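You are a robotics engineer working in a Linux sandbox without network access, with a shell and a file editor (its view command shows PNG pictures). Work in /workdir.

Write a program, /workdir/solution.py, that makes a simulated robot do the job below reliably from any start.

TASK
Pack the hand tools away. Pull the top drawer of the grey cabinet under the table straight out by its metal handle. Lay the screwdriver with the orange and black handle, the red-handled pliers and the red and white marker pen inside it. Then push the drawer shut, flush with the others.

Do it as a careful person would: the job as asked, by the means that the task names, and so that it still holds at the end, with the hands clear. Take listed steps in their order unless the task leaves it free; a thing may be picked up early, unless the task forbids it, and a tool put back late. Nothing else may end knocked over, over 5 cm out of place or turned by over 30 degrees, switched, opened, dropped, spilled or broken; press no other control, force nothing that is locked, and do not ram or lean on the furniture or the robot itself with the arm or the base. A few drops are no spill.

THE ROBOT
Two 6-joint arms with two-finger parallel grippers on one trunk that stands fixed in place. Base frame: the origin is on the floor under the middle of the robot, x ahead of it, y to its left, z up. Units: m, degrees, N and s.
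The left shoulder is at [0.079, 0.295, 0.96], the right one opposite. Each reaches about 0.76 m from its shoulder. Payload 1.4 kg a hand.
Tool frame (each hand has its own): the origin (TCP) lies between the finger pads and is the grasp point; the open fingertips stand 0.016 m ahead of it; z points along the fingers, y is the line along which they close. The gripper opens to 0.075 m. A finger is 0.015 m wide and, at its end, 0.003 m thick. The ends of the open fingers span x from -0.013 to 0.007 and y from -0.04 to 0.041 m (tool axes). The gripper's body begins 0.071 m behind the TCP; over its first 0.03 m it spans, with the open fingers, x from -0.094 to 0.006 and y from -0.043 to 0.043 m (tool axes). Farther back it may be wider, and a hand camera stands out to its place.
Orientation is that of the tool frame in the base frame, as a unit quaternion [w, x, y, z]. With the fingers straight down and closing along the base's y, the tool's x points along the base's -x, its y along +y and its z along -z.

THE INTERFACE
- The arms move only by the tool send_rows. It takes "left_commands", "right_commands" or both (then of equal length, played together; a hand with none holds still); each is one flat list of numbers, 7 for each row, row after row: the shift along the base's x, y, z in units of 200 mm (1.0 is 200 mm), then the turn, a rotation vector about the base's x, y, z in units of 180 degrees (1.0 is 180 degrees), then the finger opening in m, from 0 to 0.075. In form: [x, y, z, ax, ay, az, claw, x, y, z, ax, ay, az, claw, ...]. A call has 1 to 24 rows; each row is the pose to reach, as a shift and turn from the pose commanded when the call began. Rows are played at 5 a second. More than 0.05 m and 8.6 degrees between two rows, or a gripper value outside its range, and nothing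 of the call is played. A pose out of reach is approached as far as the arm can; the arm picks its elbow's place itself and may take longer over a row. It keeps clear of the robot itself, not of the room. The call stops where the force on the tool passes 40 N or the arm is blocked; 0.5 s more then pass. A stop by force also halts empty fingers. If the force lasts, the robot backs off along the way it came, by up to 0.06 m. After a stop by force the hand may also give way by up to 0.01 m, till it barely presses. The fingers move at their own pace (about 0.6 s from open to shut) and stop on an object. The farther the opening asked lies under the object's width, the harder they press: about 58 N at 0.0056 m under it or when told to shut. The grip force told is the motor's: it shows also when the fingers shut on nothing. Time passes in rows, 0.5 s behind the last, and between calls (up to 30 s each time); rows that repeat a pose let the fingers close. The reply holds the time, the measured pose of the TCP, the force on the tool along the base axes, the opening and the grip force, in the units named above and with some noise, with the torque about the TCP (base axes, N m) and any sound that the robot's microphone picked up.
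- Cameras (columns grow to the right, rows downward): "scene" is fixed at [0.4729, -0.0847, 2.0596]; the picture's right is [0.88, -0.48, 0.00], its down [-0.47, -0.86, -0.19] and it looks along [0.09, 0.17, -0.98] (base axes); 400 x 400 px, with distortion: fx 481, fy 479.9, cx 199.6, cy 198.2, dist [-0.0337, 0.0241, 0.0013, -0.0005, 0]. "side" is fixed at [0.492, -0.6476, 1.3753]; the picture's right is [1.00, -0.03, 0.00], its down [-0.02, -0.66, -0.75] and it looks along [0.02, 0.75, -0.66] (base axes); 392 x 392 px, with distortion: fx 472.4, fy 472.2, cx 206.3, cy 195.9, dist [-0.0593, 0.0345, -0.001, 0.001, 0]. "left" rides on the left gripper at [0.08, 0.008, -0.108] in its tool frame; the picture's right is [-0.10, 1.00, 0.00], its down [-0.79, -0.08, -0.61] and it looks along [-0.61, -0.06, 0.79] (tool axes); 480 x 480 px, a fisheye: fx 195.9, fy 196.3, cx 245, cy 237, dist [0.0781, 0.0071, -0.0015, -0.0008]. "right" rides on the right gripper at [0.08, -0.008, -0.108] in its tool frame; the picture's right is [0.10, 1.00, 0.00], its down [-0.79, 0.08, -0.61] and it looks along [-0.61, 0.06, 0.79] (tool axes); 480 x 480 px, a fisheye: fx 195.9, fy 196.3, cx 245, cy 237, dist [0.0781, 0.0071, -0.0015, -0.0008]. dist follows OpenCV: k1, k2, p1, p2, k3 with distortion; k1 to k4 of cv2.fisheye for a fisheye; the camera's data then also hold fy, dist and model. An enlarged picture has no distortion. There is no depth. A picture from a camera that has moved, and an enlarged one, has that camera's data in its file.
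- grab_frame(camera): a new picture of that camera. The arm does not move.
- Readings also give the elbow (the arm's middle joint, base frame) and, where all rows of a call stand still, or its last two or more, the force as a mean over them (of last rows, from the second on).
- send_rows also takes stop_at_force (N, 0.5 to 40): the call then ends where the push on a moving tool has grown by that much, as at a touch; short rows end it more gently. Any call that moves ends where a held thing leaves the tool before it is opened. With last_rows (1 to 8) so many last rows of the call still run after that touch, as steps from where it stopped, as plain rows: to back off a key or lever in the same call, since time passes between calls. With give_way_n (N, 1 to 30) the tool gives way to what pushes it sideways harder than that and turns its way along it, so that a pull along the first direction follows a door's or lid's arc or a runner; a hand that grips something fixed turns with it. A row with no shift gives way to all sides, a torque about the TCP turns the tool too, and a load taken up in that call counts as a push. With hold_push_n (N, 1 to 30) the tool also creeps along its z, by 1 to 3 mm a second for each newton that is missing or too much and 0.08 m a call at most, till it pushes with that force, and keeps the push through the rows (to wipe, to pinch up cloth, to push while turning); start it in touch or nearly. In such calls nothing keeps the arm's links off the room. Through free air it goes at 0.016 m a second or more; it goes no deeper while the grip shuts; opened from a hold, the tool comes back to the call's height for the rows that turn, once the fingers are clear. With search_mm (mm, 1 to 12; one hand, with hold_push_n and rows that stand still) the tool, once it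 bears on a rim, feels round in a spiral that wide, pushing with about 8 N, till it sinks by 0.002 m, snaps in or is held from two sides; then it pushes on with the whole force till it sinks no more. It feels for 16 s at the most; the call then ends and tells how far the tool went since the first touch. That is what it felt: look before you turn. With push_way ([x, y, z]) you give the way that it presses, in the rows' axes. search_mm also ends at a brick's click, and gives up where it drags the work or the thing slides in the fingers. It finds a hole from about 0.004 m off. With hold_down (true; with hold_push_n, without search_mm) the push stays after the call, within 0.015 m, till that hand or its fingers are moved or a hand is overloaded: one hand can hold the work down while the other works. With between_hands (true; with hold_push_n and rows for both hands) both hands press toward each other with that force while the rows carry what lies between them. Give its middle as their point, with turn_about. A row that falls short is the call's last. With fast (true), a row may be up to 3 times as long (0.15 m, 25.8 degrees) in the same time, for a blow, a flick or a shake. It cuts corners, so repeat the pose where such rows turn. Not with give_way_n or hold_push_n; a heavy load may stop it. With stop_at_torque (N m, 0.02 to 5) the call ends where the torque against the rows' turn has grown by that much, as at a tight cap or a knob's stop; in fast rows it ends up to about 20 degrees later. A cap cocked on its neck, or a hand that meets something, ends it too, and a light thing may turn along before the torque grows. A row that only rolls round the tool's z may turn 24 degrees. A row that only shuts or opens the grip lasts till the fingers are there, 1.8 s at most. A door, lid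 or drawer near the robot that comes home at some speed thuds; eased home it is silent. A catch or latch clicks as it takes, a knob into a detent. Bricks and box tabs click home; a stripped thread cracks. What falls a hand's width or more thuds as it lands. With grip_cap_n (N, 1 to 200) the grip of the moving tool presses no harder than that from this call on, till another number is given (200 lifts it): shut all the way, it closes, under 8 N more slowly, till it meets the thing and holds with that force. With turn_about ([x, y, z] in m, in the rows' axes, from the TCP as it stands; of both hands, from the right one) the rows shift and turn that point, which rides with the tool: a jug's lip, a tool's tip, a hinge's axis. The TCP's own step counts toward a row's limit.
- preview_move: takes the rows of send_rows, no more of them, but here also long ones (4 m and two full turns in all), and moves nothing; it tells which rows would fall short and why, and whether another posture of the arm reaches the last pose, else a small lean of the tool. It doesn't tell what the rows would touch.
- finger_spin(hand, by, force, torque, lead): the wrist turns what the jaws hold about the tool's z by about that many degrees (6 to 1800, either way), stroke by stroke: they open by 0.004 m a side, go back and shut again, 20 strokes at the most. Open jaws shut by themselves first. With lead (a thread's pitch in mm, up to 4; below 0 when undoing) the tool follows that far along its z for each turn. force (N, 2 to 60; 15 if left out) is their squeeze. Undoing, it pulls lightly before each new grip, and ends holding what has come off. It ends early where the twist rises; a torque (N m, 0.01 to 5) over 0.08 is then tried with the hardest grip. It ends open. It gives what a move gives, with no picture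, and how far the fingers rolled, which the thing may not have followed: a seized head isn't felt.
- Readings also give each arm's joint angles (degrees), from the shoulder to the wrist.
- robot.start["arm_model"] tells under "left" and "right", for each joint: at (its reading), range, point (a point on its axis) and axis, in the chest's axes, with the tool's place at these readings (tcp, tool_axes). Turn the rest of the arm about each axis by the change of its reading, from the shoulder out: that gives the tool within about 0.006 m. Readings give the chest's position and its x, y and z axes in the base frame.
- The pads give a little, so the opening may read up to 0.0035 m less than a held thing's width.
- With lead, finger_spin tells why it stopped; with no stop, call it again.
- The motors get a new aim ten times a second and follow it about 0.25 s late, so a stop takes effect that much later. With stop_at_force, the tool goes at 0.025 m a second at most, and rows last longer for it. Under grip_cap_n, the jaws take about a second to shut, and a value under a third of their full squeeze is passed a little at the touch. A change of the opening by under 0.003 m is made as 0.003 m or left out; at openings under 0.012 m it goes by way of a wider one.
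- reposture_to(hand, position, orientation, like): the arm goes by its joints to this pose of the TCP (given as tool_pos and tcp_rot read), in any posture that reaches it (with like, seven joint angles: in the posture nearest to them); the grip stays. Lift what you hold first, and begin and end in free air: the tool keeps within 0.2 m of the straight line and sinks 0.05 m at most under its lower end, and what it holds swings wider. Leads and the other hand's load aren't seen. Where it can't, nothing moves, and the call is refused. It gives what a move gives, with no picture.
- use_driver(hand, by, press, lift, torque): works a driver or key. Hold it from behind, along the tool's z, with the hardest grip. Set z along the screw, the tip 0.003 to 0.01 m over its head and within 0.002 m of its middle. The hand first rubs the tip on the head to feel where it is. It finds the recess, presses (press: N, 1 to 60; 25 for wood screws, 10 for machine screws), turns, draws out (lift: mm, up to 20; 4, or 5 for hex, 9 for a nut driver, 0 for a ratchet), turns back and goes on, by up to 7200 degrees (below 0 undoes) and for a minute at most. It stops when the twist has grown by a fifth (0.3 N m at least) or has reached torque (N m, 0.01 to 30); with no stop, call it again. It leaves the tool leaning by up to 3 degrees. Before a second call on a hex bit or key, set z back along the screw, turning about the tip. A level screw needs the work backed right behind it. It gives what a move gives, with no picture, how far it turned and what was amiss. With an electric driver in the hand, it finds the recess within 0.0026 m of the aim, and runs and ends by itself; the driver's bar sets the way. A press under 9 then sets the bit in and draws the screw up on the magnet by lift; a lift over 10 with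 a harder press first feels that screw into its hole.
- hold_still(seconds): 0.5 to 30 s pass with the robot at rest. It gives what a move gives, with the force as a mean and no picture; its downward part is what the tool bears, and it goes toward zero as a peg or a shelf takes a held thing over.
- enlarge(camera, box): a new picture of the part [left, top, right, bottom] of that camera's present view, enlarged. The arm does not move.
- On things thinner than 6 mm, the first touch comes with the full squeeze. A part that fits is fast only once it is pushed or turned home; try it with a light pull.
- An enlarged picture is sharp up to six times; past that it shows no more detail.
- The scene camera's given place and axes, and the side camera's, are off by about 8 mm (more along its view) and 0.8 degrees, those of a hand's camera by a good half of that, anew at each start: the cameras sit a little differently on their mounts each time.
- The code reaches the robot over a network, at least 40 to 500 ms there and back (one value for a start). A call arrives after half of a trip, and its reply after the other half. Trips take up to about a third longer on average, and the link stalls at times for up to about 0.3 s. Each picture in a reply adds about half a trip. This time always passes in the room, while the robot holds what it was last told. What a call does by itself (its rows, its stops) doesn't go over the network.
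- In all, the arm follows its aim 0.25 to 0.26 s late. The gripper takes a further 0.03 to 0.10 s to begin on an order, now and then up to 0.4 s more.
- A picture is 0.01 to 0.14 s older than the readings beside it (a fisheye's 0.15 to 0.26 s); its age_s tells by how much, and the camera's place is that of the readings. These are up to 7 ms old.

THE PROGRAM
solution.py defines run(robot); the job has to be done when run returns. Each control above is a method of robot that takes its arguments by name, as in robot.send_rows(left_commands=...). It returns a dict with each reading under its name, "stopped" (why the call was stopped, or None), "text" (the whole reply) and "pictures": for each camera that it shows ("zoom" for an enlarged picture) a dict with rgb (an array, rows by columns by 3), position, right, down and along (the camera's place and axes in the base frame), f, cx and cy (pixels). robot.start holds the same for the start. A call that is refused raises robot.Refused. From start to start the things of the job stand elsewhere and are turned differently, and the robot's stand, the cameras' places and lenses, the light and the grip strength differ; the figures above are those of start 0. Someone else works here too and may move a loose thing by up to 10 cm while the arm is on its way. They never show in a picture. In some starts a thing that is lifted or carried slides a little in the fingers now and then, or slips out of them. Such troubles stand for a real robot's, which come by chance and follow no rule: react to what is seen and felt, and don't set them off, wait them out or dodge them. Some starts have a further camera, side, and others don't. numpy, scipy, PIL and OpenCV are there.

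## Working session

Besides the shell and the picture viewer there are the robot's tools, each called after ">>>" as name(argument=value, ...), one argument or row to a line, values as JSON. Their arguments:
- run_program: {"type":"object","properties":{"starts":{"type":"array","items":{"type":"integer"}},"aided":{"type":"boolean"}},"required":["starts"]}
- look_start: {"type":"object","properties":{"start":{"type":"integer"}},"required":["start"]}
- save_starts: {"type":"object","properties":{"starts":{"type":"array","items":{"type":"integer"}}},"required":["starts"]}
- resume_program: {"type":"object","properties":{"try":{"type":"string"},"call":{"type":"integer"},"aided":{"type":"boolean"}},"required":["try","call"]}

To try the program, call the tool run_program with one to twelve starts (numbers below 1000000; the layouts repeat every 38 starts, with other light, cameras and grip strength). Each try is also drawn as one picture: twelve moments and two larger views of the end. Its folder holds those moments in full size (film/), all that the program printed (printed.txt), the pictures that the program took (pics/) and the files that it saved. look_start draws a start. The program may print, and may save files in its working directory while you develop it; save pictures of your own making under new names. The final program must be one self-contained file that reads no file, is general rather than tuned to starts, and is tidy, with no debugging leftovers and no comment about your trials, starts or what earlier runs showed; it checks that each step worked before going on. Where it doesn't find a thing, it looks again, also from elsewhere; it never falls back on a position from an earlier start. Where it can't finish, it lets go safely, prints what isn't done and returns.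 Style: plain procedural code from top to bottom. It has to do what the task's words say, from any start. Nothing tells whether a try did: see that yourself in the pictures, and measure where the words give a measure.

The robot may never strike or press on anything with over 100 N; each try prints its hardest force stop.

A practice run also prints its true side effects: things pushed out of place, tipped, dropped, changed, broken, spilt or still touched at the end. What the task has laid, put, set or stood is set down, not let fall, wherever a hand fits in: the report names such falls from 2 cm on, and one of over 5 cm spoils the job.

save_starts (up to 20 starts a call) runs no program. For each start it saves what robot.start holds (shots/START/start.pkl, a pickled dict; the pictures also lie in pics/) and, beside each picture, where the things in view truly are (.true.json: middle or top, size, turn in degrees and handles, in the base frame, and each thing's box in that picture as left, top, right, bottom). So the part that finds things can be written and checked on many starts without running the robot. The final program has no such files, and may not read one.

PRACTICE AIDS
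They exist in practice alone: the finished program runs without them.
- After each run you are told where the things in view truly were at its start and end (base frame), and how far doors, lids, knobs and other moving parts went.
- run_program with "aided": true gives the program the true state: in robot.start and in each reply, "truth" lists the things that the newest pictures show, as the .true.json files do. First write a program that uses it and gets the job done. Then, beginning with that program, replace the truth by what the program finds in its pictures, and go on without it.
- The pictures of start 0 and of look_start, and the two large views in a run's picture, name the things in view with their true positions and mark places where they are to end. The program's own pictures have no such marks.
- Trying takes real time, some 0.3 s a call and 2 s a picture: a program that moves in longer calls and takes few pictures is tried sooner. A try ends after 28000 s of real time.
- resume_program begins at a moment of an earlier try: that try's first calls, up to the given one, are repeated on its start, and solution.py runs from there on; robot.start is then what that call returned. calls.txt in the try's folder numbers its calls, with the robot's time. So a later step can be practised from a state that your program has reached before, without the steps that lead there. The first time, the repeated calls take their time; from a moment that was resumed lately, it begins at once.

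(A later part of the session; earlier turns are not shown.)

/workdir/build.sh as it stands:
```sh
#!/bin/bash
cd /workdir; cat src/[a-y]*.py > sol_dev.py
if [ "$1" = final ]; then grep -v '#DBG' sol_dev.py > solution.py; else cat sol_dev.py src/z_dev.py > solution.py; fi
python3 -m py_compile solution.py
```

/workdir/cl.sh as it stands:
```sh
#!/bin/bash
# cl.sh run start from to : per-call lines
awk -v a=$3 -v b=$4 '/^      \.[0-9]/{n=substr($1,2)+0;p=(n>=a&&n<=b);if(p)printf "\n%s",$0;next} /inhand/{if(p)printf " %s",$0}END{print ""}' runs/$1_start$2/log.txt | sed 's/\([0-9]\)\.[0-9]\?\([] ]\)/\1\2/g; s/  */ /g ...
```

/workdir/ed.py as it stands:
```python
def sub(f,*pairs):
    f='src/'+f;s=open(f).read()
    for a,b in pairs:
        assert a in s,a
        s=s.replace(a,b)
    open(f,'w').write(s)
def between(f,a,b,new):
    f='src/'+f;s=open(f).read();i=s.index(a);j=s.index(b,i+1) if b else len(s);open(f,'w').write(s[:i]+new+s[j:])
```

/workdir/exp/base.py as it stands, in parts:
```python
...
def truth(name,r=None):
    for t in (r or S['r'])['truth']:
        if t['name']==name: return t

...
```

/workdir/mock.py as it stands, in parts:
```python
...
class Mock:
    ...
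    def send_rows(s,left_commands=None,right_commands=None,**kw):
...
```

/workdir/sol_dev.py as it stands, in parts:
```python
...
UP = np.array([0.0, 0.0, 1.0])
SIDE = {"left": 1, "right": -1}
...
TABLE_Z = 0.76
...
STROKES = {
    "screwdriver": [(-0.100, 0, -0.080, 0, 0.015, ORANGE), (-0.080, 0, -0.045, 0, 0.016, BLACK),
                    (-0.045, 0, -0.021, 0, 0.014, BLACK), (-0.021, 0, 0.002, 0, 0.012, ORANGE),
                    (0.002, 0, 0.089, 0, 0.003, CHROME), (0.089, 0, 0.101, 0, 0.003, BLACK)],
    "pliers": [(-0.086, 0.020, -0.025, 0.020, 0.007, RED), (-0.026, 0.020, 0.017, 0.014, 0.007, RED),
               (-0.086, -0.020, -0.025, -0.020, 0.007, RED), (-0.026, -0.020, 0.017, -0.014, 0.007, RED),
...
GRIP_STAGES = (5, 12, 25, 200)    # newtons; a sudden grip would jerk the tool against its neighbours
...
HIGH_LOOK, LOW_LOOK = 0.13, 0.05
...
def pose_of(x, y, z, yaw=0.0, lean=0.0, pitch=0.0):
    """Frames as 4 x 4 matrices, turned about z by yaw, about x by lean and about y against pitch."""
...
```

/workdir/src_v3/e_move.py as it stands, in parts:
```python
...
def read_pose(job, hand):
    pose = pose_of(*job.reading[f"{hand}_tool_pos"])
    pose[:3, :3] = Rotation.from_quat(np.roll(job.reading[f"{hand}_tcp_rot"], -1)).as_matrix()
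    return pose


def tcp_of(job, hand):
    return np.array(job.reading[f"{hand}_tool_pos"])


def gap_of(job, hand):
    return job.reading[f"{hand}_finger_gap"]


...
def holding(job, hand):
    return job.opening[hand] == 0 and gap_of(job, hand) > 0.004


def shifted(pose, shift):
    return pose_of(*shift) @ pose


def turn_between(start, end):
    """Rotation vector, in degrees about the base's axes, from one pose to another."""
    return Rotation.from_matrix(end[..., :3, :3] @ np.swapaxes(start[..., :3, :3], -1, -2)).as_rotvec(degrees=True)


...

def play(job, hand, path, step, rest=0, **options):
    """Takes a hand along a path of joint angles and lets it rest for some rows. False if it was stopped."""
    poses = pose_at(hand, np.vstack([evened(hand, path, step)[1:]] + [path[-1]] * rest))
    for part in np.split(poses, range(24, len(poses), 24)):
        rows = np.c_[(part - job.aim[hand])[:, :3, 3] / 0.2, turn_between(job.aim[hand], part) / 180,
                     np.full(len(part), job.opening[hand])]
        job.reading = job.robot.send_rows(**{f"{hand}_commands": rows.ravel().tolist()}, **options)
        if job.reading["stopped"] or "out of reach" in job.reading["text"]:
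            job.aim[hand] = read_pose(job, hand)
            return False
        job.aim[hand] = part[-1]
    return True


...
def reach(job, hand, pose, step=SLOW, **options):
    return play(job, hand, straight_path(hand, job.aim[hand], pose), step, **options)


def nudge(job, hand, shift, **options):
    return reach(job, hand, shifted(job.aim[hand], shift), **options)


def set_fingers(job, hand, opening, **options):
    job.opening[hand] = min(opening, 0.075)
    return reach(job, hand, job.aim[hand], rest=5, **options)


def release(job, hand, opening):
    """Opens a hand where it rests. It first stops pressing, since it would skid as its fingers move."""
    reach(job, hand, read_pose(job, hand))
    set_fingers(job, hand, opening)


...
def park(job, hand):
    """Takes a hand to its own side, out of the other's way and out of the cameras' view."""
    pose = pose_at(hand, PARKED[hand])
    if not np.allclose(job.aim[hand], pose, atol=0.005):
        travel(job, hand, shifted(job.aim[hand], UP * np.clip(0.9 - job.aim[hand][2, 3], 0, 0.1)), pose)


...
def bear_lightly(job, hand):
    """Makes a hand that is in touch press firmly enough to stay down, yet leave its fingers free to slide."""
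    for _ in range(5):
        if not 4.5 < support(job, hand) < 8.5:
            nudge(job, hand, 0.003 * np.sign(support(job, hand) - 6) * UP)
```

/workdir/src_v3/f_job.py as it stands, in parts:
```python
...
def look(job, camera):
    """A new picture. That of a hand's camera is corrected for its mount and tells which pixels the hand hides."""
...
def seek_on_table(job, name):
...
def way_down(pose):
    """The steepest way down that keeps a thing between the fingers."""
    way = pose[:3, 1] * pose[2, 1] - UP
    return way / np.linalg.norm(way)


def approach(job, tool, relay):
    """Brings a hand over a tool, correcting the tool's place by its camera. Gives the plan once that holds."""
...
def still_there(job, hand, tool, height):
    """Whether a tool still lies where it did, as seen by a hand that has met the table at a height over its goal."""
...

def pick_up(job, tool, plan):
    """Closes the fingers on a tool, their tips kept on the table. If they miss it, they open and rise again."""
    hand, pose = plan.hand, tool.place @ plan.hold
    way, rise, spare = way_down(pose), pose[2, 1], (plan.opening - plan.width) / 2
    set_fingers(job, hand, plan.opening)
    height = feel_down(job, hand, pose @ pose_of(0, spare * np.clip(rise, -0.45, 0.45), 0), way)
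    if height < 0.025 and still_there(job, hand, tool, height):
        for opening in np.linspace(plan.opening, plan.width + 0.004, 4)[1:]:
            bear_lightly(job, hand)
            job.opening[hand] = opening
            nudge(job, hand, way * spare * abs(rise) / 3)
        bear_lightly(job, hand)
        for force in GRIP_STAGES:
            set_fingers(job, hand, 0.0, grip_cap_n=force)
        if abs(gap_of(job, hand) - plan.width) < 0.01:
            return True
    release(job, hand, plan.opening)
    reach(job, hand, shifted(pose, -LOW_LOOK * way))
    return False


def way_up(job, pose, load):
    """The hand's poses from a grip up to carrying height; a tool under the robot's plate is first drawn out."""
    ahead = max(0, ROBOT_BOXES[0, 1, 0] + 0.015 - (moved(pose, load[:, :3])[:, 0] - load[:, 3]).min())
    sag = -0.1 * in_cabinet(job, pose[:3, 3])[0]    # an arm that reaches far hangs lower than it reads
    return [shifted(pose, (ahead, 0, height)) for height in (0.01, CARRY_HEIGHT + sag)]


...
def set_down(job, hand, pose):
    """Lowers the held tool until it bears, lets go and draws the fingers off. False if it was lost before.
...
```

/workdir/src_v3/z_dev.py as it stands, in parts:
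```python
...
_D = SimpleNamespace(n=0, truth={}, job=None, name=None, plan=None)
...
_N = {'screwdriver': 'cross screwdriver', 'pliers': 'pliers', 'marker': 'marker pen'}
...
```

```bash
cd /workdir && cat ed.py && python3 - <<'EOF'
from ed import *
sub('e_move.py',
('''def play(job, hand, path, step, rest=0, **options):
    """Takes a hand along a path of joint angles and lets it rest for some rows. False if it was stopped."""
''','''def play(job, hand, path, step, rest=0, gradual=False, **options):
    """Takes a hand along a path of joint angles and lets it rest for some rows. False if it was stopped.

    The fingers go to their opening at once or, if gradual, a little in each row.
    """
'''),
('''        rows = np.c_[(part - job.aim[hand])[:, :3, 3] / 0.2, turn_between(job.aim[hand], part) / 180,
                     np.full(len(part), job.opening[hand])]
''','''        gap = min(gap_of(job, hand), 0.075) if gradual else job.opening[hand]
        rows = np.c_[(part - job.aim[hand])[:, :3, 3] / 0.2, turn_between(job.aim[hand], part) / 180,
                     np.linspace(gap, job.opening[hand], len(part) + 1)[1:]]
'''))
between('f_job.py','def pick_up(','def way_up(','''def close_in(job, hand, pose, opening):
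    """Narrows the fingers without a pause in which a tool could roll off; a leaning hand sinks meanwhile."""
    for _ in range(3):
        bear_lightly(job, hand)
        sinking = way_down(pose) * abs(pose[2, 1]) * (job.opening[hand] - opening) / 2
        job.opening[hand] = opening
        if nudge(job, hand, sinking, rest=3, gradual=True):
            break
        job.opening[hand] = min(gap_of(job, hand), 0.075)
    bear_lightly(job, hand)


def pick_up(job, tool, plan):
    """Closes the fingers on a tool, their tips kept on the table. If they miss it, they rise again."""
    hand, pose = plan.hand, tool.place @ plan.hold
    uphill = np.clip(pose[2, 1] * (plan.opening - plan.width) / 2, -0.0055, 0.0055)    # the raised finger's leeway
    set_fingers(job, hand, plan.opening)
    height = feel_down(job, hand, pose @ pose_of(0, uphill, 0), way_down(pose))
    if height < 0.025 and still_there(job, hand, tool, height):
        close_in(job, hand, pose, plan.width + 0.004)
        for force in GRIP_STAGES:
            set_fingers(job, hand, 0.0, grip_cap_n=force)
        if abs(gap_of(job, hand) - plan.width) < 0.01:
            return True
    release(job, hand, plan.opening if holding(job, hand) else job.opening[hand])
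    reach(job, hand, shifted(pose, -LOW_LOOK * way_down(pose)))
    return False


''')
EOF
git diff --no-index --stat src_v3 src; sed -n '/^def close_in/,/^def way_to_goal/p' src/f_job.py | tail -12
cat > exp/leanpick2.py <<'EOF'

# ---- experiment: closing on a leaning grip
def _L(*a):
    with open('exp.txt', 'a') as f: print(*a, file=f)
def _thing(name):
    t = _D.truth[_N[name]]; return np.array(t['centre']), t.get('yaw')
_close_in = close_in
_METHOD = ['ramp', 0]
def close_in(job, hand, pose, opening):
    way, rise, first = way_down(pose), pose[2, 1], job.opening[hand]
    spare = (first - opening + 0.004) / 2
    if _METHOD[0] == 'ramp': return _close_in(job, hand, pose, opening)
    if _METHOD[0] == 'staged':
        for o in np.linspace(first, opening, 4)[1:]:
            bear_lightly(job, hand)
            job.opening[hand] = o
            nudge(job, hand, way * spare * abs(rise) / 3)
    else:
        bear_lightly(job, hand)
        n = 4
        rows = [[*(way * spare * abs(rise) * min(1, (i + 2) / n) / 0.2), 0, 0, 0, g] for i, g in enumerate(np.linspace(first, opening, n + 1)[1:])]
        job.reading = job.robot.send_rows(**{hand + '_commands': np.ravel(rows).tolist()})
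        job.aim[hand] = shifted(job.aim[hand], way * spare * abs(rise)); job.opening[hand] = opening
        if job.reading['stopped']: job.aim[hand] = read_pose(job, hand)
    bear_lightly(job, hand)
_feel_down = feel_down
def feel_down(job, hand, goal, way):
    if job.opening[hand] > 0: goal = goal @ pose_of(0, _METHOD[1] * np.sign(goal[2, 1]), 0)
    return _feel_down(job, hand, goal, way)
def _tool(job, name):
    look(job, 'scene')
    c, yaw = _thing(name)
    return SimpleNamespace(name=name, place=pose_of(c[0], c[1], TABLE_Z, yaw), splay=0, score=1)
def _exp(robot):
    job = SimpleNamespace(robot=robot, reading=robot.start, cabinet=_D.truth['H'],
                          pulled=0.3, packed={}, setbacks={name: [] for name in STROKES}, table_things=np.array([[5., 5, 5]]),
                          opening=dict.fromkeys(SIDE, 0.075), mount=dict.fromkeys(SIDE, (np.zeros(3), 0.42)))
    job.aim = {hand: read_pose(job, hand) for hand in SIDE}
    for name in ('marker', 'pliers'):
        home = seek_on_table(job, name); _D.name = name
        home_true = _thing(name)[0]
        for off, method in _TRIALS:
            tool = _tool(job, name)
            try: plan = approach(job, tool, True)
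            except RuntimeError as e: _L(e); break
            job.setbacks[name].clear()
            if plan is None: _L('no plan'); continue
            if abs(plan.traits[3]) < 15 and (off, method) == _TRIALS[0]: _L(name, 'easy'); break
            _METHOD[:] = method, off
            hand = plan.hand
            c0 = _thing(name)[0]; n0 = _D.n
            got = pick_up(job, tool, plan); gap = gap_of(job, hand); n1 = _D.n
            c1 = _thing(name)[0]; z = tcp_of(job, hand)[2] - (tool.place @ plan.hold)[2, 3]
            if got:
                pose = tool.place @ plan.laying
                back = np.clip(home_true - c1 + tcp_of(job, hand) - pose[:3, 3], -.05, .05) * [1, 1, 0]
                reach(job, hand, shifted(pose, 0.08 * UP))
                reach(job, hand, shifted(pose, 0.05 * UP + back))
                got = (holding(job, hand) and set_down(job, hand, shifted(pose, back))) or 'lost'
            stops = sum(1 for l in open('log.txt') if l.startswith('!!') and 'force' in l and n0 < int(l.split()[1]) <= n1)
            _L(n0, name[:3], *plan.traits[2:], 'off', off, method, f'moved {np.linalg.norm(c1 - c0) * 1000:.0f} z {z*1000:.0f} gap {gap} stops {stops}', got)
        for hand in SIDE: park(job, hand)
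_run = _exp
_TRIALS = [(off, m) for off in (0.0, 0.005, -0.005) for m in ('ramp', 'rows', 'staged')]
EOF
./build.sh && cat exp/leanpick2.py >> solution.py && python3 -m py_compile solution.py; for d in runs/039_*; do echo -n "${d#*start}: "; grep -B6 pick_up $d/log.txt >/dev/null; grep 'plan_transfer' $d/log.txt | awk '{if ($6>=20||$6<=-20) printf "[%s %s %s %s] ", $3,$5,$6,$7}'; echo; done
```

```text
def sub(f,*pairs):
    f='src/'+f;s=open(f).read()
    for a,b in pairs:
        assert a in s,a
        s=s.replace(a,b)
    open(f,'w').write(s)
def between(f,a,b,new):
    f='src/'+f;s=open(f).read();i=s.index(a);j=s.index(b,i+1) if b else len(s);open(f,'w').write(s[:i]+new+s[j:])
    reach(job, hand, shifted(pose, -LOW_LOOK * way_down(pose)))
    return False


def way_up(job, pose, load):
    """The hand's poses from a grip up to carrying height; a tool under the robot's plate is first drawn out."""
    ahead = max(0, ROBOT_BOXES[0, 1, 0] + 0.015 - (moved(pose, load[:, :3])[:, 0] - load[:, 3]).min())
    sag = -0.1 * in_cabinet(job, pose[:3, 3])[0]    # an arm that reaches far hangs lower than it reads
    return [shifted(pose, (ahead, 0, height)) for height in (0.01, CARRY_HEIGHT + sag)]


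def way_to_goal(job, plan, load):
153: [[left 4 20 25] [[left 4 20 25] 
154: [[left 6 20 40] [[left 6 25 40] 
167: [[left 5 30 30] [[left 6 30 35] 
177: [[left 6 30 30] [[left 6 25 35] 
178: [[left 3 20 40] [[left 3 25 40] [[left 3 20 45] [[left 3 30 40] 
182: 
190: [[left 2 -35 20] [[left 2 -35 20] [[left 3 -30 30] [[left 3 -35 30] 
228: [[left 2 -40 20] [[left 2 -35 20] 
237: [[left 5 25 40] [[left 5 25 40] 
243: [[left 5 25 10] [[left 5 35 15] 
245: [[left 2 20 40] [[left 2 20 40] 
345: [[left 2 25 35] [[left 4 40 25] bash: git: command not found
```

>>> run_program(
  starts=[406,167,190,237],
  aided=true,
)

```text
start 406: the program ran to its end; ended at 1040 s after 670 calls; force stops 2, the hardest at 40 N; side effects: none; picture: runs/050_start406/film.png
truly, at the start (base frame, m): top drawer middle [0.621, 0.097, 0.537], slid to 0.0 (shut 0.0, open 0.315); cross screwdriver middle [0.469, 0.233, 0.775], turned -167.0 degrees; pliers middle [0.748, 0.436, 0.768], turned -41.0 degrees; marker pen middle [0.692, 0.022, 0.769], turned -71.0 degrees; parts brush middle [0.594, 0.368, 0.768], turned -37.0 degrees; scorched armature middle [0.436, 0.552, 0.768], turned -53.0 degrees; rear wheelset middle [0.49, 0.554, 0.769], turned -70.0 degrees; split tyre middle [0.417, 0.58, 0.767], turned -45.0 degrees; parts tray middle [0.456, 0.569, 0.767], turned -45.0 degrees; sponge middle [0.735, 0.255, 0.776]; motor armature middle [0.465, 0.59, 0.768], turned -25.0 degrees
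truly, at the end (base frame, m): top drawer middle [0.621, 0.097, 0.537], slid to 0.0 (shut 0.0, open 0.315); cross screwdriver middle [0.469, 0.233, 0.775], turned -167.0 degrees; pliers middle [0.751, 0.443, 0.768], turned -49.0 degrees; marker pen middle [0.691, 0.022, 0.769], turned -91.0 degrees; parts box lid middle [0.27, 0.763, 0.786], turned to 6.8 degrees (shut 0.0, open 172.0); parts box middle [0.27, 0.761, 0.77], turned -45.0 degrees; slot car chassis middle [0.284, 0.757, 0.771], turned -45.0 degrees; parts tray middle [0.456, 0.569, 0.767], turned -45.0 degrees; rear wheelset middle [0.49, 0.554, 0.769], turned -70.0 degrees
truly, parts that move: top drawer slides from 0 (shut) to 315 (open) mm: 0 at the start, 0 to 0 on the way, 0 at the end; parts box lid turns from 0 (shut) to 172 (open) degrees: 6.8 at the start, 6.8 to 6.8 on the way, 6.8 at the end; bench scale tare button slides from 0 (shut) to 2 (open) mm: -0 at the start, -0 to -0 on the way, -0 at the end; cleaner start button slides from 0 (shut) to 3 (open) mm: -0 at the start, -0 to -0 on the way, -0 at the end; armature tester button slides from 0 (shut) to 3 (open) mm: -0 at the start, -0 to -0 on the way, -0 at the end; second drawer slides from 0 (shut) to 315 (open) mm: 0 at the start, 0 to 0 on the way, 0 at the end; third drawer slides from 0 (shut) to 315 (open) mm: 0 at the start, 0 to 0 on the way, 0 at the end; gauss meter button slides from 0 (shut) to 3 (open) mm: -0 at the start, -0 to -0 on the way, -0 at the end

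start 167: the program ran to its end; ended at 542 s after 319 calls; force stops 1, the hardest at 40 N; side effects: none; picture: runs/050_start167/film.png
truly, at the start (base frame, m): top drawer middle [0.656, 0.062, 0.537], slid to 0.0 (shut 0.0, open 0.315); cross screwdriver middle [0.369, 0.296, 0.775], turned -128.0 degrees; pliers middle [0.727, 0.439, 0.768], turned 119.0 degrees; marker pen middle [0.58, 0.164, 0.769], turned 72.0 degrees; parts brush middle [0.629, 0.332, 0.768], turned -37.0 degrees
truly, at the end (base frame, m): top drawer middle [0.656, 0.062, 0.537], slid to 0.0 (shut 0.0, open 0.315); cross screwdriver middle [0.369, 0.296, 0.775], turned -128.0 degrees; pliers middle [0.738, 0.448, 0.768], turned 164.0 degrees; marker pen middle [0.58, 0.164, 0.769], turned 72.0 degrees; parts box latch middle [0.279, 0.704, 0.782], turned to 13.0 degrees (shut 0.0, open 110.0); parts box lid middle [0.306, 0.727, 0.786], turned to 6.8 degrees (shut 0.0, open 172.0); parts box middle [0.306, 0.726, 0.77], turned -45.0 degrees; slot car chassis middle [0.319, 0.722, 0.771], turned -45.0 degrees; scorched armature middle [0.472, 0.517, 0.768], turned -53.0 degrees; parts tray middle [0.491, 0.534, 0.767], turned -45.0 degrees; motor armature middle [0.5, 0.555, 0.768], turned -25.0 degrees
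truly, parts that move: top drawer slides from 0 (shut) to 315 (open) mm: 0 at the start, 0 to 0 on the way, 0 at the end; parts box latch turns from 0 (shut) to 110 (open) degrees: 13 at the start, 13 to 13 on the way, 13 at the end; parts box lid turns from 0 (shut) to 172 (open) degrees: 6.8 at the start, 6.8 to 6.8 on the way, 6.8 at the end; armature tester button slides from 0 (shut) to 3 (open) mm: -0 at the start, -0 to -0 on the way, -0 at the end; gauss meter button slides from 0 (shut) to 3 (open) mm: -0 at the start, -0 to -0 on the way, -0 at the end; bench scale tare button slides from 0 (shut) to 2 (open) mm: -0 at the start, -0 to -0 on the way, -0 at the end; cleaner start button slides from 0 (shut) to 3 (open) mm: -0 at the start, -0 to -0 on the way, -0 at the end; second drawer slides from 0 (shut) to 315 (open) mm: 0 at the start, 0 to 0 on the way, 0 at the end

start 190: the program ran to its end; ended at 474 s after 325 calls; force stops 3, the hardest at 40 N; side effects: none; picture: runs/050_start190/film.png
truly, at the start (base frame, m): top drawer middle [0.621, 0.168, 0.537], slid to 0.0 (shut 0.0, open 0.315); cross screwdriver middle [0.522, 0.294, 0.775], turned 21.0 degrees; pliers middle [0.706, 0.522, 0.768], turned -85.0 degrees; marker pen middle [0.738, 0.085, 0.769], turned -4.0 degrees; parts brush middle [0.594, 0.438, 0.768], turned -37.0 degrees
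truly, at the end (base frame, m): top drawer middle [0.621, 0.168, 0.537], slid to 0.0 (shut 0.0, open 0.315); cross screwdriver middle [0.522, 0.294, 0.775], turned 21.0 degrees; pliers middle [0.712, 0.517, 0.768], turned -129.0 degrees; marker pen middle [0.738, 0.085, 0.769], turned -4.0 degrees; parts box latch middle [0.244, 0.81, 0.782], turned to 13.0 degrees (shut 0.0, open 110.0); parts box lid middle [0.27, 0.833, 0.786], turned to 6.8 degrees (shut 0.0, open 172.0); brush holder middle [0.313, 0.801, 0.769], turned -45.0 degrees; parts box middle [0.27, 0.832, 0.77], turned -45.0 degrees; slot car chassis middle [0.284, 0.828, 0.771], turned -45.0 degrees; body clip middle [0.319, 0.815, 0.769], turned -45.0 degrees; parts tray middle [0.456, 0.64, 0.767], turned -45.0 degrees; rear wheelset middle [0.49, 0.625, 0.769], turned -70.0 degrees
truly, parts that move: top drawer slides from 0 (shut) to 315 (open) mm: 0 at the start, 0 to 0 on the way, 0 at the end; parts box latch turns from 0 (shut) to 110 (open) degrees: 13 at the start, 13 to 13 on the way, 13 at the end; parts box lid turns from 0 (shut) to 172 (open) degrees: 6.8 at the start, 6.8 to 6.8 on the way, 6.8 at the end; bench scale tare button slides from 0 (shut) to 2 (open) mm: -0 at the start, -0 to -0 on the way, -0 at the end; cleaner start button slides from 0 (shut) to 3 (open) mm: -0 at the start, -0 to -0 on the way, -0 at the end; armature tester button slides from 0 (shut) to 3 (open) mm: -0 at the start, -0 to -0 on the way, -0 at the end; cleaner lid turns from 0 (shut) to 100 (open) degrees: -0 at the start, -0 to -0 on the way, -0 at the end; second drawer slides from 0 (shut) to 315 (open) mm: 0 at the start, 0 to 0 on the way, 0 at the end

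start 237: the program ran to its end; ended at 521 s after 340 calls; force stops 0; side effects: none; picture: runs/050_start237/film.png
truly, at the start (base frame, m): top drawer middle [0.585, 0.062, 0.537], slid to 0.0 (shut 0.0, open 0.315); cross screwdriver middle [0.355, 0.181, 0.775], turned -177.0 degrees; pliers middle [0.735, 0.375, 0.768], turned 123.0 degrees; marker pen middle [0.528, 0.042, 0.769], turned -94.0 degrees; split tyre middle [0.382, 0.544, 0.767], turned -45.0 degrees; scorched armature middle [0.401, 0.517, 0.768], turned -53.0 degrees; parts tray middle [0.421, 0.534, 0.767], turned -45.0 degrees; motor armature middle [0.43, 0.555, 0.768], turned -25.0 degrees; rear wheelset middle [0.454, 0.519, 0.769], turned -70.0 degrees; motor armature middle [0.261, 0.678, 0.765], turned -150.0 degrees; motor armature middle [0.255, 0.687, 0.774], turned -107.0 degrees; motor armature middle [0.252, 0.681, 0.765], turned -120.0 degrees; motor armature middle [0.265, 0.688, 0.769], turned -56.0 degrees; brush holder middle [0.277, 0.695, 0.769], turned -45.0 degrees; parts box latch middle [0.209, 0.704, 0.782], turned to 13.0 degrees (shut 0.0, open 110.0); motor magnet middle [0.237, 0.7, 0.772], turned -141.0 degrees
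truly, at the end (base frame, m): top drawer middle [0.585, 0.062, 0.537], slid to 0.0 (shut 0.0, open 0.315); cross screwdriver middle [0.355, 0.181, 0.775], turned -177.0 degrees; pliers middle [0.736, 0.38, 0.768], turned 153.0 degrees; marker pen middle [0.528, 0.042, 0.769], turned -94.0 degrees; split tyre middle [0.382, 0.544, 0.767], turned -45.0 degrees; scorched armature middle [0.401, 0.517, 0.768], turned -53.0 degrees; speed controller middle [0.042, 0.919, 0.779], turned -45.0 degrees; motor armature middle [0.43, 0.555, 0.768], turned -25.0 degrees; parts tray middle [0.421, 0.534, 0.767], turned -45.0 degrees; rear wheelset middle [0.454, 0.519, 0.769], turned -70.0 degrees
truly, parts that move: top drawer slides from 0 (shut) to 315 (open) mm: 0 at the start, 0 to 0 on the way, 0 at the end; parts box latch turns from 0 (shut) to 110 (open) degrees: 13 at the start, 13 to 13 on the way, 13 at the end; parts box lid turns from 0 (shut) to 172 (open) degrees: 6.8 at the start, 6.8 to 6.8 on the way, 6.8 at the end; cleaner start button slides from 0 (shut) to 3 (open) mm: -0 at the start, -0 to -0 on the way, -0 at the end; cleaner lid turns from 0 (shut) to 100 (open) degrees: -0 at the start, -0 to -0 on the way, -0 at the end; bench scale tare button slides from 0 (shut) to 2 (open) mm: -0 at the start, -0 to -0 on the way, -0 at the end
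```

```bash
cd /workdir && for s in 406 167 190 237; do echo == $s; cat runs/050_start$s/exp.txt; done
```

```text
== 406
11 mar 3 30 40 off 0.0 ramp moved 27 z 6 gap 0.0153 stops 0 True
50 mar 3 30 40 off 0.0 rows moved 17 z 5 gap 0.0151 stops 0 True
87 mar 3 25 45 off 0.0 staged moved 19 z 4 gap 0.0156 stops 0 True
127 mar 3 30 40 off 0.005 ramp moved 18 z 5 gap 0.0156 stops 0 True
167 mar 3 30 45 off 0.005 rows moved 21 z 6 gap 0.0156 stops 0 True
205 mar 3 30 45 off 0.005 staged moved 26 z 4 gap 0.0156 stops 0 True
248 mar 2 30 40 off -0.005 ramp moved 20 z 5 gap 0.0156 stops 1 True
294 mar 2 30 45 off -0.005 rows moved 9 z 6 gap 0.0156 stops 1 True
335 mar 3 35 40 off -0.005 staged moved 18 z 5 gap 0.0156 stops 0 True
377 pli 3 25 40 off 0.0 ramp moved 8 z 3 gap 0.0135 stops 0 lost
404 pli 3 25 35 off 0.0 rows moved 8 z 3 gap 0.0133 stops 0 True
436 pli 4 30 30 off 0.0 staged moved 8 z 3 gap 0.0135 stops 0 True
471 pli 3 35 35 off 0.005 ramp moved 9 z 3 gap 0.0138 stops 0 True
504 pli 2 40 25 off 0.005 rows moved 18 z 5 gap 0.0138 stops 0 True
536 pli 2 40 25 off 0.005 staged moved 13 z 5 gap 0.0135 stops 0 True
570 pli 3 40 25 off -0.005 ramp moved 5 z 4 gap 0.0133 stops 0 True
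607 pli 3 30 40 off -0.005 rows moved 8 z 4 gap 0.0135 stops 0 True
639 pli 3 30 35 off -0.005 staged moved 6 z 3 gap 0.0135 stops 0 True
== 167
marker easy
22 pli 6 30 35 off 0.0 ramp moved 6 z 7 gap 0.0136 stops 0 True
56 pli 5 30 40 off 0.0 rows moved 10 z 7 gap 0.0139 stops 0 True
88 pli 5 30 40 off 0.0 staged moved 8 z 8 gap 0.0139 stops 0 True
123 pli 5 30 40 off 0.005 ramp moved 16 z 9 gap 0.0136 stops 0 True
157 pli 5 30 45 off 0.005 rows moved 15 z 10 gap 0.0139 stops 0 True
190 pli 5 30 40 off 0.005 staged moved 9 z 10 gap 0.0139 stops 1 True
232 pli 5 30 40 off -0.005 ramp moved 2 z 10 gap 0.0134 stops 0 lost
256 pli 5 30 40 off -0.005 rows moved 2 z 10 gap 0.0134 stops 0 True
289 pli 5 30 45 off -0.005 staged moved 3 z 10 gap 0.0136 stops 0 True
== 190
marker easy
22 pli 2 -35 20 off 0.0 ramp moved 8 z 3 gap 0.014 stops 0 True
55 pli 2 -35 25 off 0.0 rows moved 7 z 4 gap 0.0138 stops 1 True
91 pli 2 -35 25 off 0.0 staged moved 9 z 4 gap 0.0138 stops 1 True
131 pli 2 -30 40 off 0.005 ramp moved 7 z 5 gap 0.014 stops 0 True
165 pli 2 -30 40 off 0.005 rows moved 11 z 4 gap 0.014 stops 0 lost
193 pli 2 -20 45 off 0.005 staged moved 10 z 5 gap 0.0132 stops 1 True
233 pli 2 -25 45 off -0.005 ramp moved 5 z 4 gap 0.0135 stops 0 True
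265 pli 2 -25 45 off -0.005 rows moved 3 z 4 gap 0.0135 stops 0 True
297 pli 2 -25 45 off -0.005 staged moved 2 z 4 gap 0.0135 stops 0 True
== 237
marker easy
22 pli 6 30 25 off 0.0 ramp moved 1 z -2 gap 0.0134 stops 0 True
58 pli 6 30 30 off 0.0 rows moved 1 z -2 gap 0.0132 stops 0 True
94 pli 5 25 40 off 0.0 staged moved 5 z -1 gap 0.014 stops 0 True
131 pli 6 25 40 off 0.005 ramp moved 4 z -1 gap 0.0132 stops 0 True
165 pli 6 25 40 off 0.005 rows moved 4 z -2 gap 0.0134 stops 0 True
201 pli 5 20 40 off 0.005 staged moved 5 z -3 gap 0.0145 stops 0 True
239 pli 5 20 40 off -0.005 ramp moved 4 z -2 gap 0.0134 stops 0 True
275 pli 5 25 35 off -0.005 rows moved 1 z -2 gap 0.0136 stops 0 True
308 pli 5 20 40 off -0.005 staged moved 3 z -2 gap 0.0134 stops 0 True
```

```bash
cd /workdir && ./cl.sh 050 406 383 398;  ./cl.sh 050 406 411 422; ./cl.sh 050 167 238 250; ./cl.sh 050 190 174 186; grep -h '^!!' runs/050_*/log.txt | cut -c1-140
```

```text
 .383 l1 [710 458 787] lag [1 -0 5] rot [0 -0 0] F [-15 -3 2] gap 0.04 0 [-16 76 38 25 68 -59]
 .384 l1 [710 459 785] lag [1 -0 8] rot [0 -0 0] F [-14 -4 1] gap 0.04 0 [-16 76 37 25 68 -59]
 .385 l1 [711 460 785] lag [2 0 13] rot [0 -0 0] F [-5 -1 3] gap 0.04 0 [-16 77 36 25 68 -59]
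 .388 l1 [711 460 785] lag [2 0 15] rot [0 -0 0] F [-0 -0 4] gap 0.04 0 [-16 77 36 25 68 -59]
 .389 l1 [713 460 786] lag [4 0 19] rot [0 -0 0] F [3 0 2] gap 0.04 0 [-16 77 36 25 68 -59]
 .390 l1 [713 460 784] lag [4 0 21] rot [0 -0 0] F [-5 -2 4] gap 0.04 0 [-16 77 36 25 68 -59]
 .391 l4 [714 460 780] lag [4 -0 21] rot [-0 -1 -0] F [-11 -2 5] gap 0.0195 0 [-16 78 35 25 66 -59]
 .392 l6 [714 460 779] lag [4 -0 20] rot [-0 -1 -0] F [-9 -3 5] gap 0.0143 6 [-16 79 34 26 66 -59] ih [-7 -12 4] -7 1
 .393 l6 [715 460 780] lag [4 -0 20] rot [-0 -1 -0] F [-0 -0 4] gap 0.0143 10 [-16 78 35 25 66 -59] ih [-8 -12 4] -7 1
 .394 l6 [715 460 779] lag [4 -0 20] rot [-0 -1 -0] F [-9 -2 4] gap 0.0138 25 [-16 78 34 25 66 -59] ih [-7 -12 4] -7 1
 .395 l6 [715 460 780] lag [4 -0 20] rot [-0 -1 -0] F [-7 -1 4] gap 0.0135 54 [-16 78 34 25 66 -59] ih [-8 -12 4] -6 1
 .396 l9 [704 459 847] lag [-2 3 -8] rot [-0 0 0] F [0 -0 -0] gap 0 42 [-15 60 60 11 73 -62] ih [-19 -30 -62] 0 1
 .397 l2 [711 457 839] lag [2 3 13] rot [0 -0 0] F [0 1 1] gap 0 42 [-14 62 60 7 73 -63] ih [-27 -35 -53] 1 1

 .411 l1 [696 468 787] lag [2 -0 9] rot [0 -0 0] F [-2 -1 0] gap 0.0395 0 [-16 74 40 27 71 -62]
 .412 l1 [697 468 785] lag [3 -0 13] rot [0 -0 0] F [-9 -3 3] gap 0.0395 0 [-16 74 40 27 71 -62]
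 .415 l1 [698 468 785] lag [4 -0 15] rot [0 -0 0] F [-6 -2 2] gap 0.0395 0 [-16 74 40 27 71 -62]
 .416 l1 [698 469 785] lag [4 0 18] rot [0 -1 0] F [-6 -2 4] gap 0.0398 0 [-16 74 40 27 71 -62]
 .417 l4 [700 468 781] lag [4 -1 19] rot [-0 -1 -0] F [9 2 5] gap 0.0187 0 [-16 76 38 28 70 -62]
 .418 l6 [699 468 780] lag [3 -2 18] rot [-0 -0 -0] F [4 2 4] gap 0.014 6 [-17 76 38 28 70 -62] ih [-8 -12 4] -3 1
 .419 l6 [699 468 780] lag [3 -1 18] rot [-0 -1 -0] F [4 2 4] gap 0.0138 10 [-17 76 38 28 70 -62] ih [-8 -12 4] -3 1
 .420 l6 [699 467 780] lag [4 -2 18] rot [-0 -0 -0] F [-9 -2 3] gap 0.0135 25 [-16 76 38 28 70 -62] ih [-8 -11 4] -3 1
 .421 l6 [700 468 780] lag [4 -2 18] rot [-0 -1 -0] F [-6 -1 3] gap 0.0133 55 [-16 76 38 27 70 -62] ih [-9 -11 4] -3 1
 .422 l8 [679 461 827] lag [-11 -2 -29] rot [-1 4 0] F [9 2 -2] gap 0.0133 54 [-15 59 62 16 76 -65] ih [-11 -11 0] -3 8

 .238 l1 [742 410 793] lag [1 -1 14] rot [-0 -0 0] F [-8 -0 5] gap 0.0396 0 [-8 79 33 19 85 -46]
 .239 l1 [744 410 793] lag [3 -1 18] rot [-0 -1 0] F [-0 -0 5] gap 0.0396 0 [-8 79 33 19 85 -46]
 .240 l1 [744 410 793] lag [3 -0 24] rot [-0 -1 0] F [7 0 5] gap 0.0396 0 [-8 79 34 18 85 -46]
 .243 l4 [746 411 788] lag [5 -2 23] rot [0 -2 0] F [1 0 4] gap 0.0187 0 [-8 79 34 16 84 -46]
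 .244 l6 [746 410 787] lag [6 -2 22] rot [-0 -1 -0] F [5 -0 4] gap 0.0143 9 [-8 80 34 17 84 -47] ih [18 -9 -1] 1 1
 .245 l6 [746 410 787] lag [6 -2 22] rot [0 -2 -0] F [5 0 4] gap 0.0143 9 [-8 80 34 16 84 -47] ih [18 -8 -1] 1 1
 .246 l6 [746 410 787] lag [5 -2 22] rot [-0 -2 0] F [-10 -1 5] gap 0.0139 21 [-8 80 34 17 84 -47] ih [17 -9 -1] 1 1
 .247 l6 [746 410 787] lag [6 -2 22] rot [0 -2 -0] F [6 -0 4] gap 0.0134 59 [-8 80 34 17 84 -47] ih [18 -8 -1] 1 1
 .248 l8 [739 416 845] lag [-5 2 -10] rot [-0 1 0] F [-1 0 0] gap 0 44 [-6 69 45 13 92 -53] ih [24 6 -65] 2 1
 .249 l3 [733 399 813] lag [-1 -0 -13] rot [-0 1 -0] F [10 0 -2] gap 0 44 [-5 68 54 5 94 -53] ih [25 -15 -37] 3 1

 .175 l1 [704 531 789] lag [3 1 13] rot [0 -0 -0] F [6 2 1] gap 0.0395 0 [-17 80 31 25 115 66]
 .176 l1 [704 531 788] lag [3 1 15] rot [0 -0 -0] F [6 2 3] gap 0.0395 0 [-17 80 31 25 115 66]
 .177 l1 [704 532 788] lag [3 1 18] rot [0 -0 0] F [5 1 4] gap 0.0395 0 [-17 80 32 25 115 66]
 .178 l1 [705 532 788] lag [4 2 21] rot [0 -0 0] F [-1 -0 3] gap 0.0395 0 [-17 80 32 25 115 66]
 .179 l1 [705 532 788] lag [4 1 23] rot [0 -0 0] F [-6 -2 5] gap 0.0395 0 [-17 80 32 25 115 66]
 .180 l4 [708 533 782] lag [3 3 23] rot [1 -1 0] F [-1 -0 5] gap 0.0185 0 [-17 82 29 25 116 66]
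 .181 l6 [707 533 781] lag [5 4 22] rot [1 -1 0] F [4 1 4] gap 0.015 6 [-17 80 33 21 116 66] ih [7 -8 3] -6 1
 .182 l6 [707 533 781] lag [5 4 22] rot [1 -1 0] F [-7 -2 3] gap 0.0145 10 [-17 80 33 22 116 66] ih [7 -7 3] -7 1
 .183 l6 [707 533 781] lag [5 4 22] rot [1 -1 0] F [-7 -2 4] gap 0.0143 21 [-17 80 33 22 116 66] ih [7 -8 3] -7 1
 .184 l6 [707 533 781] lag [5 4 22] rot [1 -1 0] F [-7 -2 5] gap 0.014 58 [-17 80 33 22 116 66] ih [7 -7 3] -7 1
 .185 l9 [696 528 848] lag [0 -3 -7] rot [0 1 -0] F [-0 -0 -1] gap 0 0 [-18 62 58 10 110 70] ih [17 -33 -62] -10 1
 .186 l3 [697 537 839] lag [3 -0 12] rot [0 -0 0] F [6 2 0] gap 0 0 [-19 63 60 5 109 70] ih [27 -32 -53] -10 1
!! 206 run/_exp/pick_up/close_in/nudge/reach stopped in row 1 (left hand): the force on the tool passed its limit a
!! 248 _run_module_as_main/_run_code/<module>/run/_exp/reach stopped in row 8 (left hand): the held thing left the tool; the comman
!! 67 _run_module_as_main/_run_code/<module>/run/_exp/pick_up stopped in row 3 (left hand): the force on the tool passed its limit a
!! 104 run/_exp/pick_up/close_in/nudge/reach stopped in row 1 (left hand): the force on the tool passed its limit a
!! 185 _run_module_as_main/_run_code/<module>/run/_exp/reach stopped in row 9 (left hand): the held thing left the tool; the comman
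!! 209 run/_exp/pick_up/close_in/nudge/reach stopped in row 1 (left hand): the force on the tool passed its limit a
!! 260 _exp/pick_up/close_in/close_in/nudge/reach stopped in row 3 (left hand): the force on the tool passed its limit a
!! 306 _run_module_as_main/_run_code/<module>/run/_exp/pick_up stopped in row 3 (left hand): the force on the tool passed its limit a
!! 396 _run_module_as_main/_run_code/<module>/run/_exp/reach stopped in row 9 (left hand): the held thing left the tool; the comman
```

```bash
cd /workdir && python3 - <<'EOF'
from ed import *
sub('f_job.py',('rest=3, gradual=True','rest=2, gradual=True'))
EOF
rm -rf src_v4 && cp -r src src_v4 && sed -n '/^def find_tool/,/^def find_table_edge/p' src/b_see*.py | head -90; sed -n '/^def find_drawer/,$p' src/b_see2.py | head -40; grep -h "side effects" -r runs/041_start400/*.txt | head -2; cat mk.sh; sed -n 1,200p mock.py | wc -l
```

```text
def find_tool(pic, name, near, within, tracking=False):
    """The best match for a tool that lies on the level of the frame near, within a distance of it.

    With tracking, near is where the tool was last seen: it has hardly turned, and has more likely stayed than not.
    A match is x, y, yaw, scale in length, scale in width and splay.
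    """
    middle, surface_z, heading = near[:2, 3], near[2, 3], np.degrees(np.arctan2(near[1, 0], near[0, 0]))
    view = level_view(pic, middle, within + 0.12, surface_z + HALF_HEIGHT[name], 0.002)
    ground = WOOD if surface_z > FRONT_TOP_Z else DRAWER_GREY
    redness = cv2.GaussianBlur(view.colour[..., 0], (0, 0), 1.2)
    redness = (ndimage.white_tophat(redness, 21) * view.seen)[::2, ::2].ravel()
    seeds = view.xy[::2, ::2].reshape(-1, 2)[np.argsort(-redness)[:1500]]

    def pattern(x, y, yaw, cell, rim):
        eye = moved(np.linalg.inv(pose_of(x, y, surface_z, yaw)), [pic["position"]])[0]
        return tool_pattern(name, ground, cell, rim, eye)

    def doubt(middles):
        distance = np.linalg.norm(middles - middle, axis=-1)
        return (distance > within) + 0.12 * tracking * np.minimum(distance / 0.06, 1) ** 2

    def refined(start):
        points, expected = pattern(*start[:3], 0.002, 0.01)
        front = points[:, 0] > 0.014
        parts = [front | ~front] + ([] if tracking else [front, ~front])    # each half on its own tells the way round
        matchers = [matcher(view, expected[part]) for part in parts]

        def fit(trials):
            shapes = placed(splayed(name, points, trials[:, 5:, None]) * trials[:, None, 3:5], trials)
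            matches = [likeness(shapes[:, part]) for likeness, part in zip(matchers, parts)]
            return np.mean(matches, axis=0) - ((trials[:, 3:5] - 1) ** 2).sum(1)

        best, score = climb(fit, start, [0.004, 0.004, 3, 0.04, 0.04, 0.03], count=120)
        return best, score - doubt(best[:2])

    starts, scores, results = [], [], []
    for yaw in heading + (np.arange(-30, 31, 6) if tracking else np.arange(0, 360, 6)):
        points, expected = pattern(*middle, yaw, 0.0066, 0.012)
        likeness = matcher(view, expected)
        for splay in (0, 0.12, 0.24) if name in HINGE_X else (0,):
            outline = placed(splayed(name, np.vstack([ANCHOR[name], points]), splay), [0, 0, yaw])[0]
            middles = seeds - outline[0]
            starts.append(np.c_[middles, np.tile([yaw, 1, 1, splay], (len(seeds), 1))])
            scores.append(likeness(middles[:, None] + outline[1:]) - doubt(middles))
    starts, scores = np.vstack(starts), np.hstack(scores)
    for _ in range(4):
        start = starts[scores.argmax()]
        results.append(refined(start))
        alike = np.cos(np.radians(starts[:, 2] - start[2])) > 0.8
        scores[alike & (np.linalg.norm(starts[:, :2] - start[:2], axis=1) < 0.025)] = -1
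    (x, y, yaw, _, _, splay), score = max(results, key=lambda result: result[1])
    return SimpleNamespace(name=name, place=pose_of(x, y, surface_z, yaw), splay=np.clip(splay, 0, 0.3), score=score)


def find_table_edge(pic):
def find_drawer(pic, tcp, cabinet, pulled):
    """Fits the rim round the open drawer's dark inside. Gives how far across it lies from its supposed place."""
    front = pulled - HANDLE_OUT - FRONT_THICK
    rim = np.array([[(x, side * DRAWER_HALF, DRAWER_WALL_Z), (0, side, 0)]
                    for x in np.linspace(-0.02, front, 30) for side in (-1, 1)]
                   + [[(front, y, FRONT_TOP_Z), (1, 0, 0)] for y in np.linspace(-0.09, 0.09, 15)])
    pivot = moved(np.linalg.inv(cabinet), [tcp])[0]
    light = np.log(cv2.GaussianBlur(np.float32(pic["rgb"][..., 1]), (0, 0), 1.2) + 15)
    shown, spread = np.float32(pic["shown"]), np.array([4, 4, 4, 0.02, 0.02, 0.012])

    def contrast(trials):
        inner, outer = [project(pic, moved(cabinet, displaced(rim[:, 0] + gap * rim[:, 1], pivot, trials)))
                        for gap in (0.002 - width, 0.002 + width)]
        steps = np.clip(sample(light, outer) - sample(light, inner), -0.3, 0.7)
        return (steps * sample(shown, inner) * sample(shown, outer)).sum(1) - 0.3 * ((trials / spread) ** 2).sum(1)

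    fit = np.zeros(6)
    for width, scale in ((0.02, 1), (0.008, 0.5), (0.004, 0.2)):
        fit, score = climb(contrast, fit, scale * spread, 400, 8)
    return fit[4] if score > 0.15 * len(rim) else 0.0


def find_mount(pic, pose, gap):
    """How far a hand's camera sits from its given place, in the tool frame, told by the dark fingers' outline.

    Also gives the contrast along that outline, which says how far to trust it.
    """
    edge = ndimage.zoom(FINGER_OUTLINE, (6, 1), order=1, mode="nearest") + [0, gap / 2, 0]
    edges = moved(pose, [edge, edge[::-1] * [1, -1, 1]])
    runs = np.diff(project(pic, edges), axis=1).reshape(-1, 2)
    lengths = np.linalg.norm(runs, axis=1)
    inward = 1.5 * runs[:, ::-1] * [1, -1] / lengths[:, None]
    middles = (edges[:, 1:] + edges[:, :-1]).reshape(-1, 3) / 2
    light = np.log(cv2.GaussianBlur(np.float32(pic["rgb"][..., 0]), (0, 0), 1.0) + 10)

    def contrast(trials):
        pixels = project(pic, middles - (trials @ pose[:3, :3].T)[:, None])
        steps = np.clip(sample(light, pixels - inward) - sample(light, pixels + inward), -0.5, 0.7)
        return np.average(steps, axis=1, weights=lengths)

#!/bin/bash
cd /workdir; export OMP_NUM_THREADS=1; (python3 -W ignore mock.py 0 2 $1 > /tmp/m0 & python3 -W ignore mock.py 1 2 $1 > /tmp/m1; wait); cat /tmp/m0 /tmp/m1 | grep -c ' in '; sort -n /tmp/m0 /tmp/m1 | grep '[A-Z]' | sed 's/  */ /g;s/ [lr][0-9]*([^)]*)//g;s/run\///;s/pack_tool\///' | cut -c1-170
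84
```

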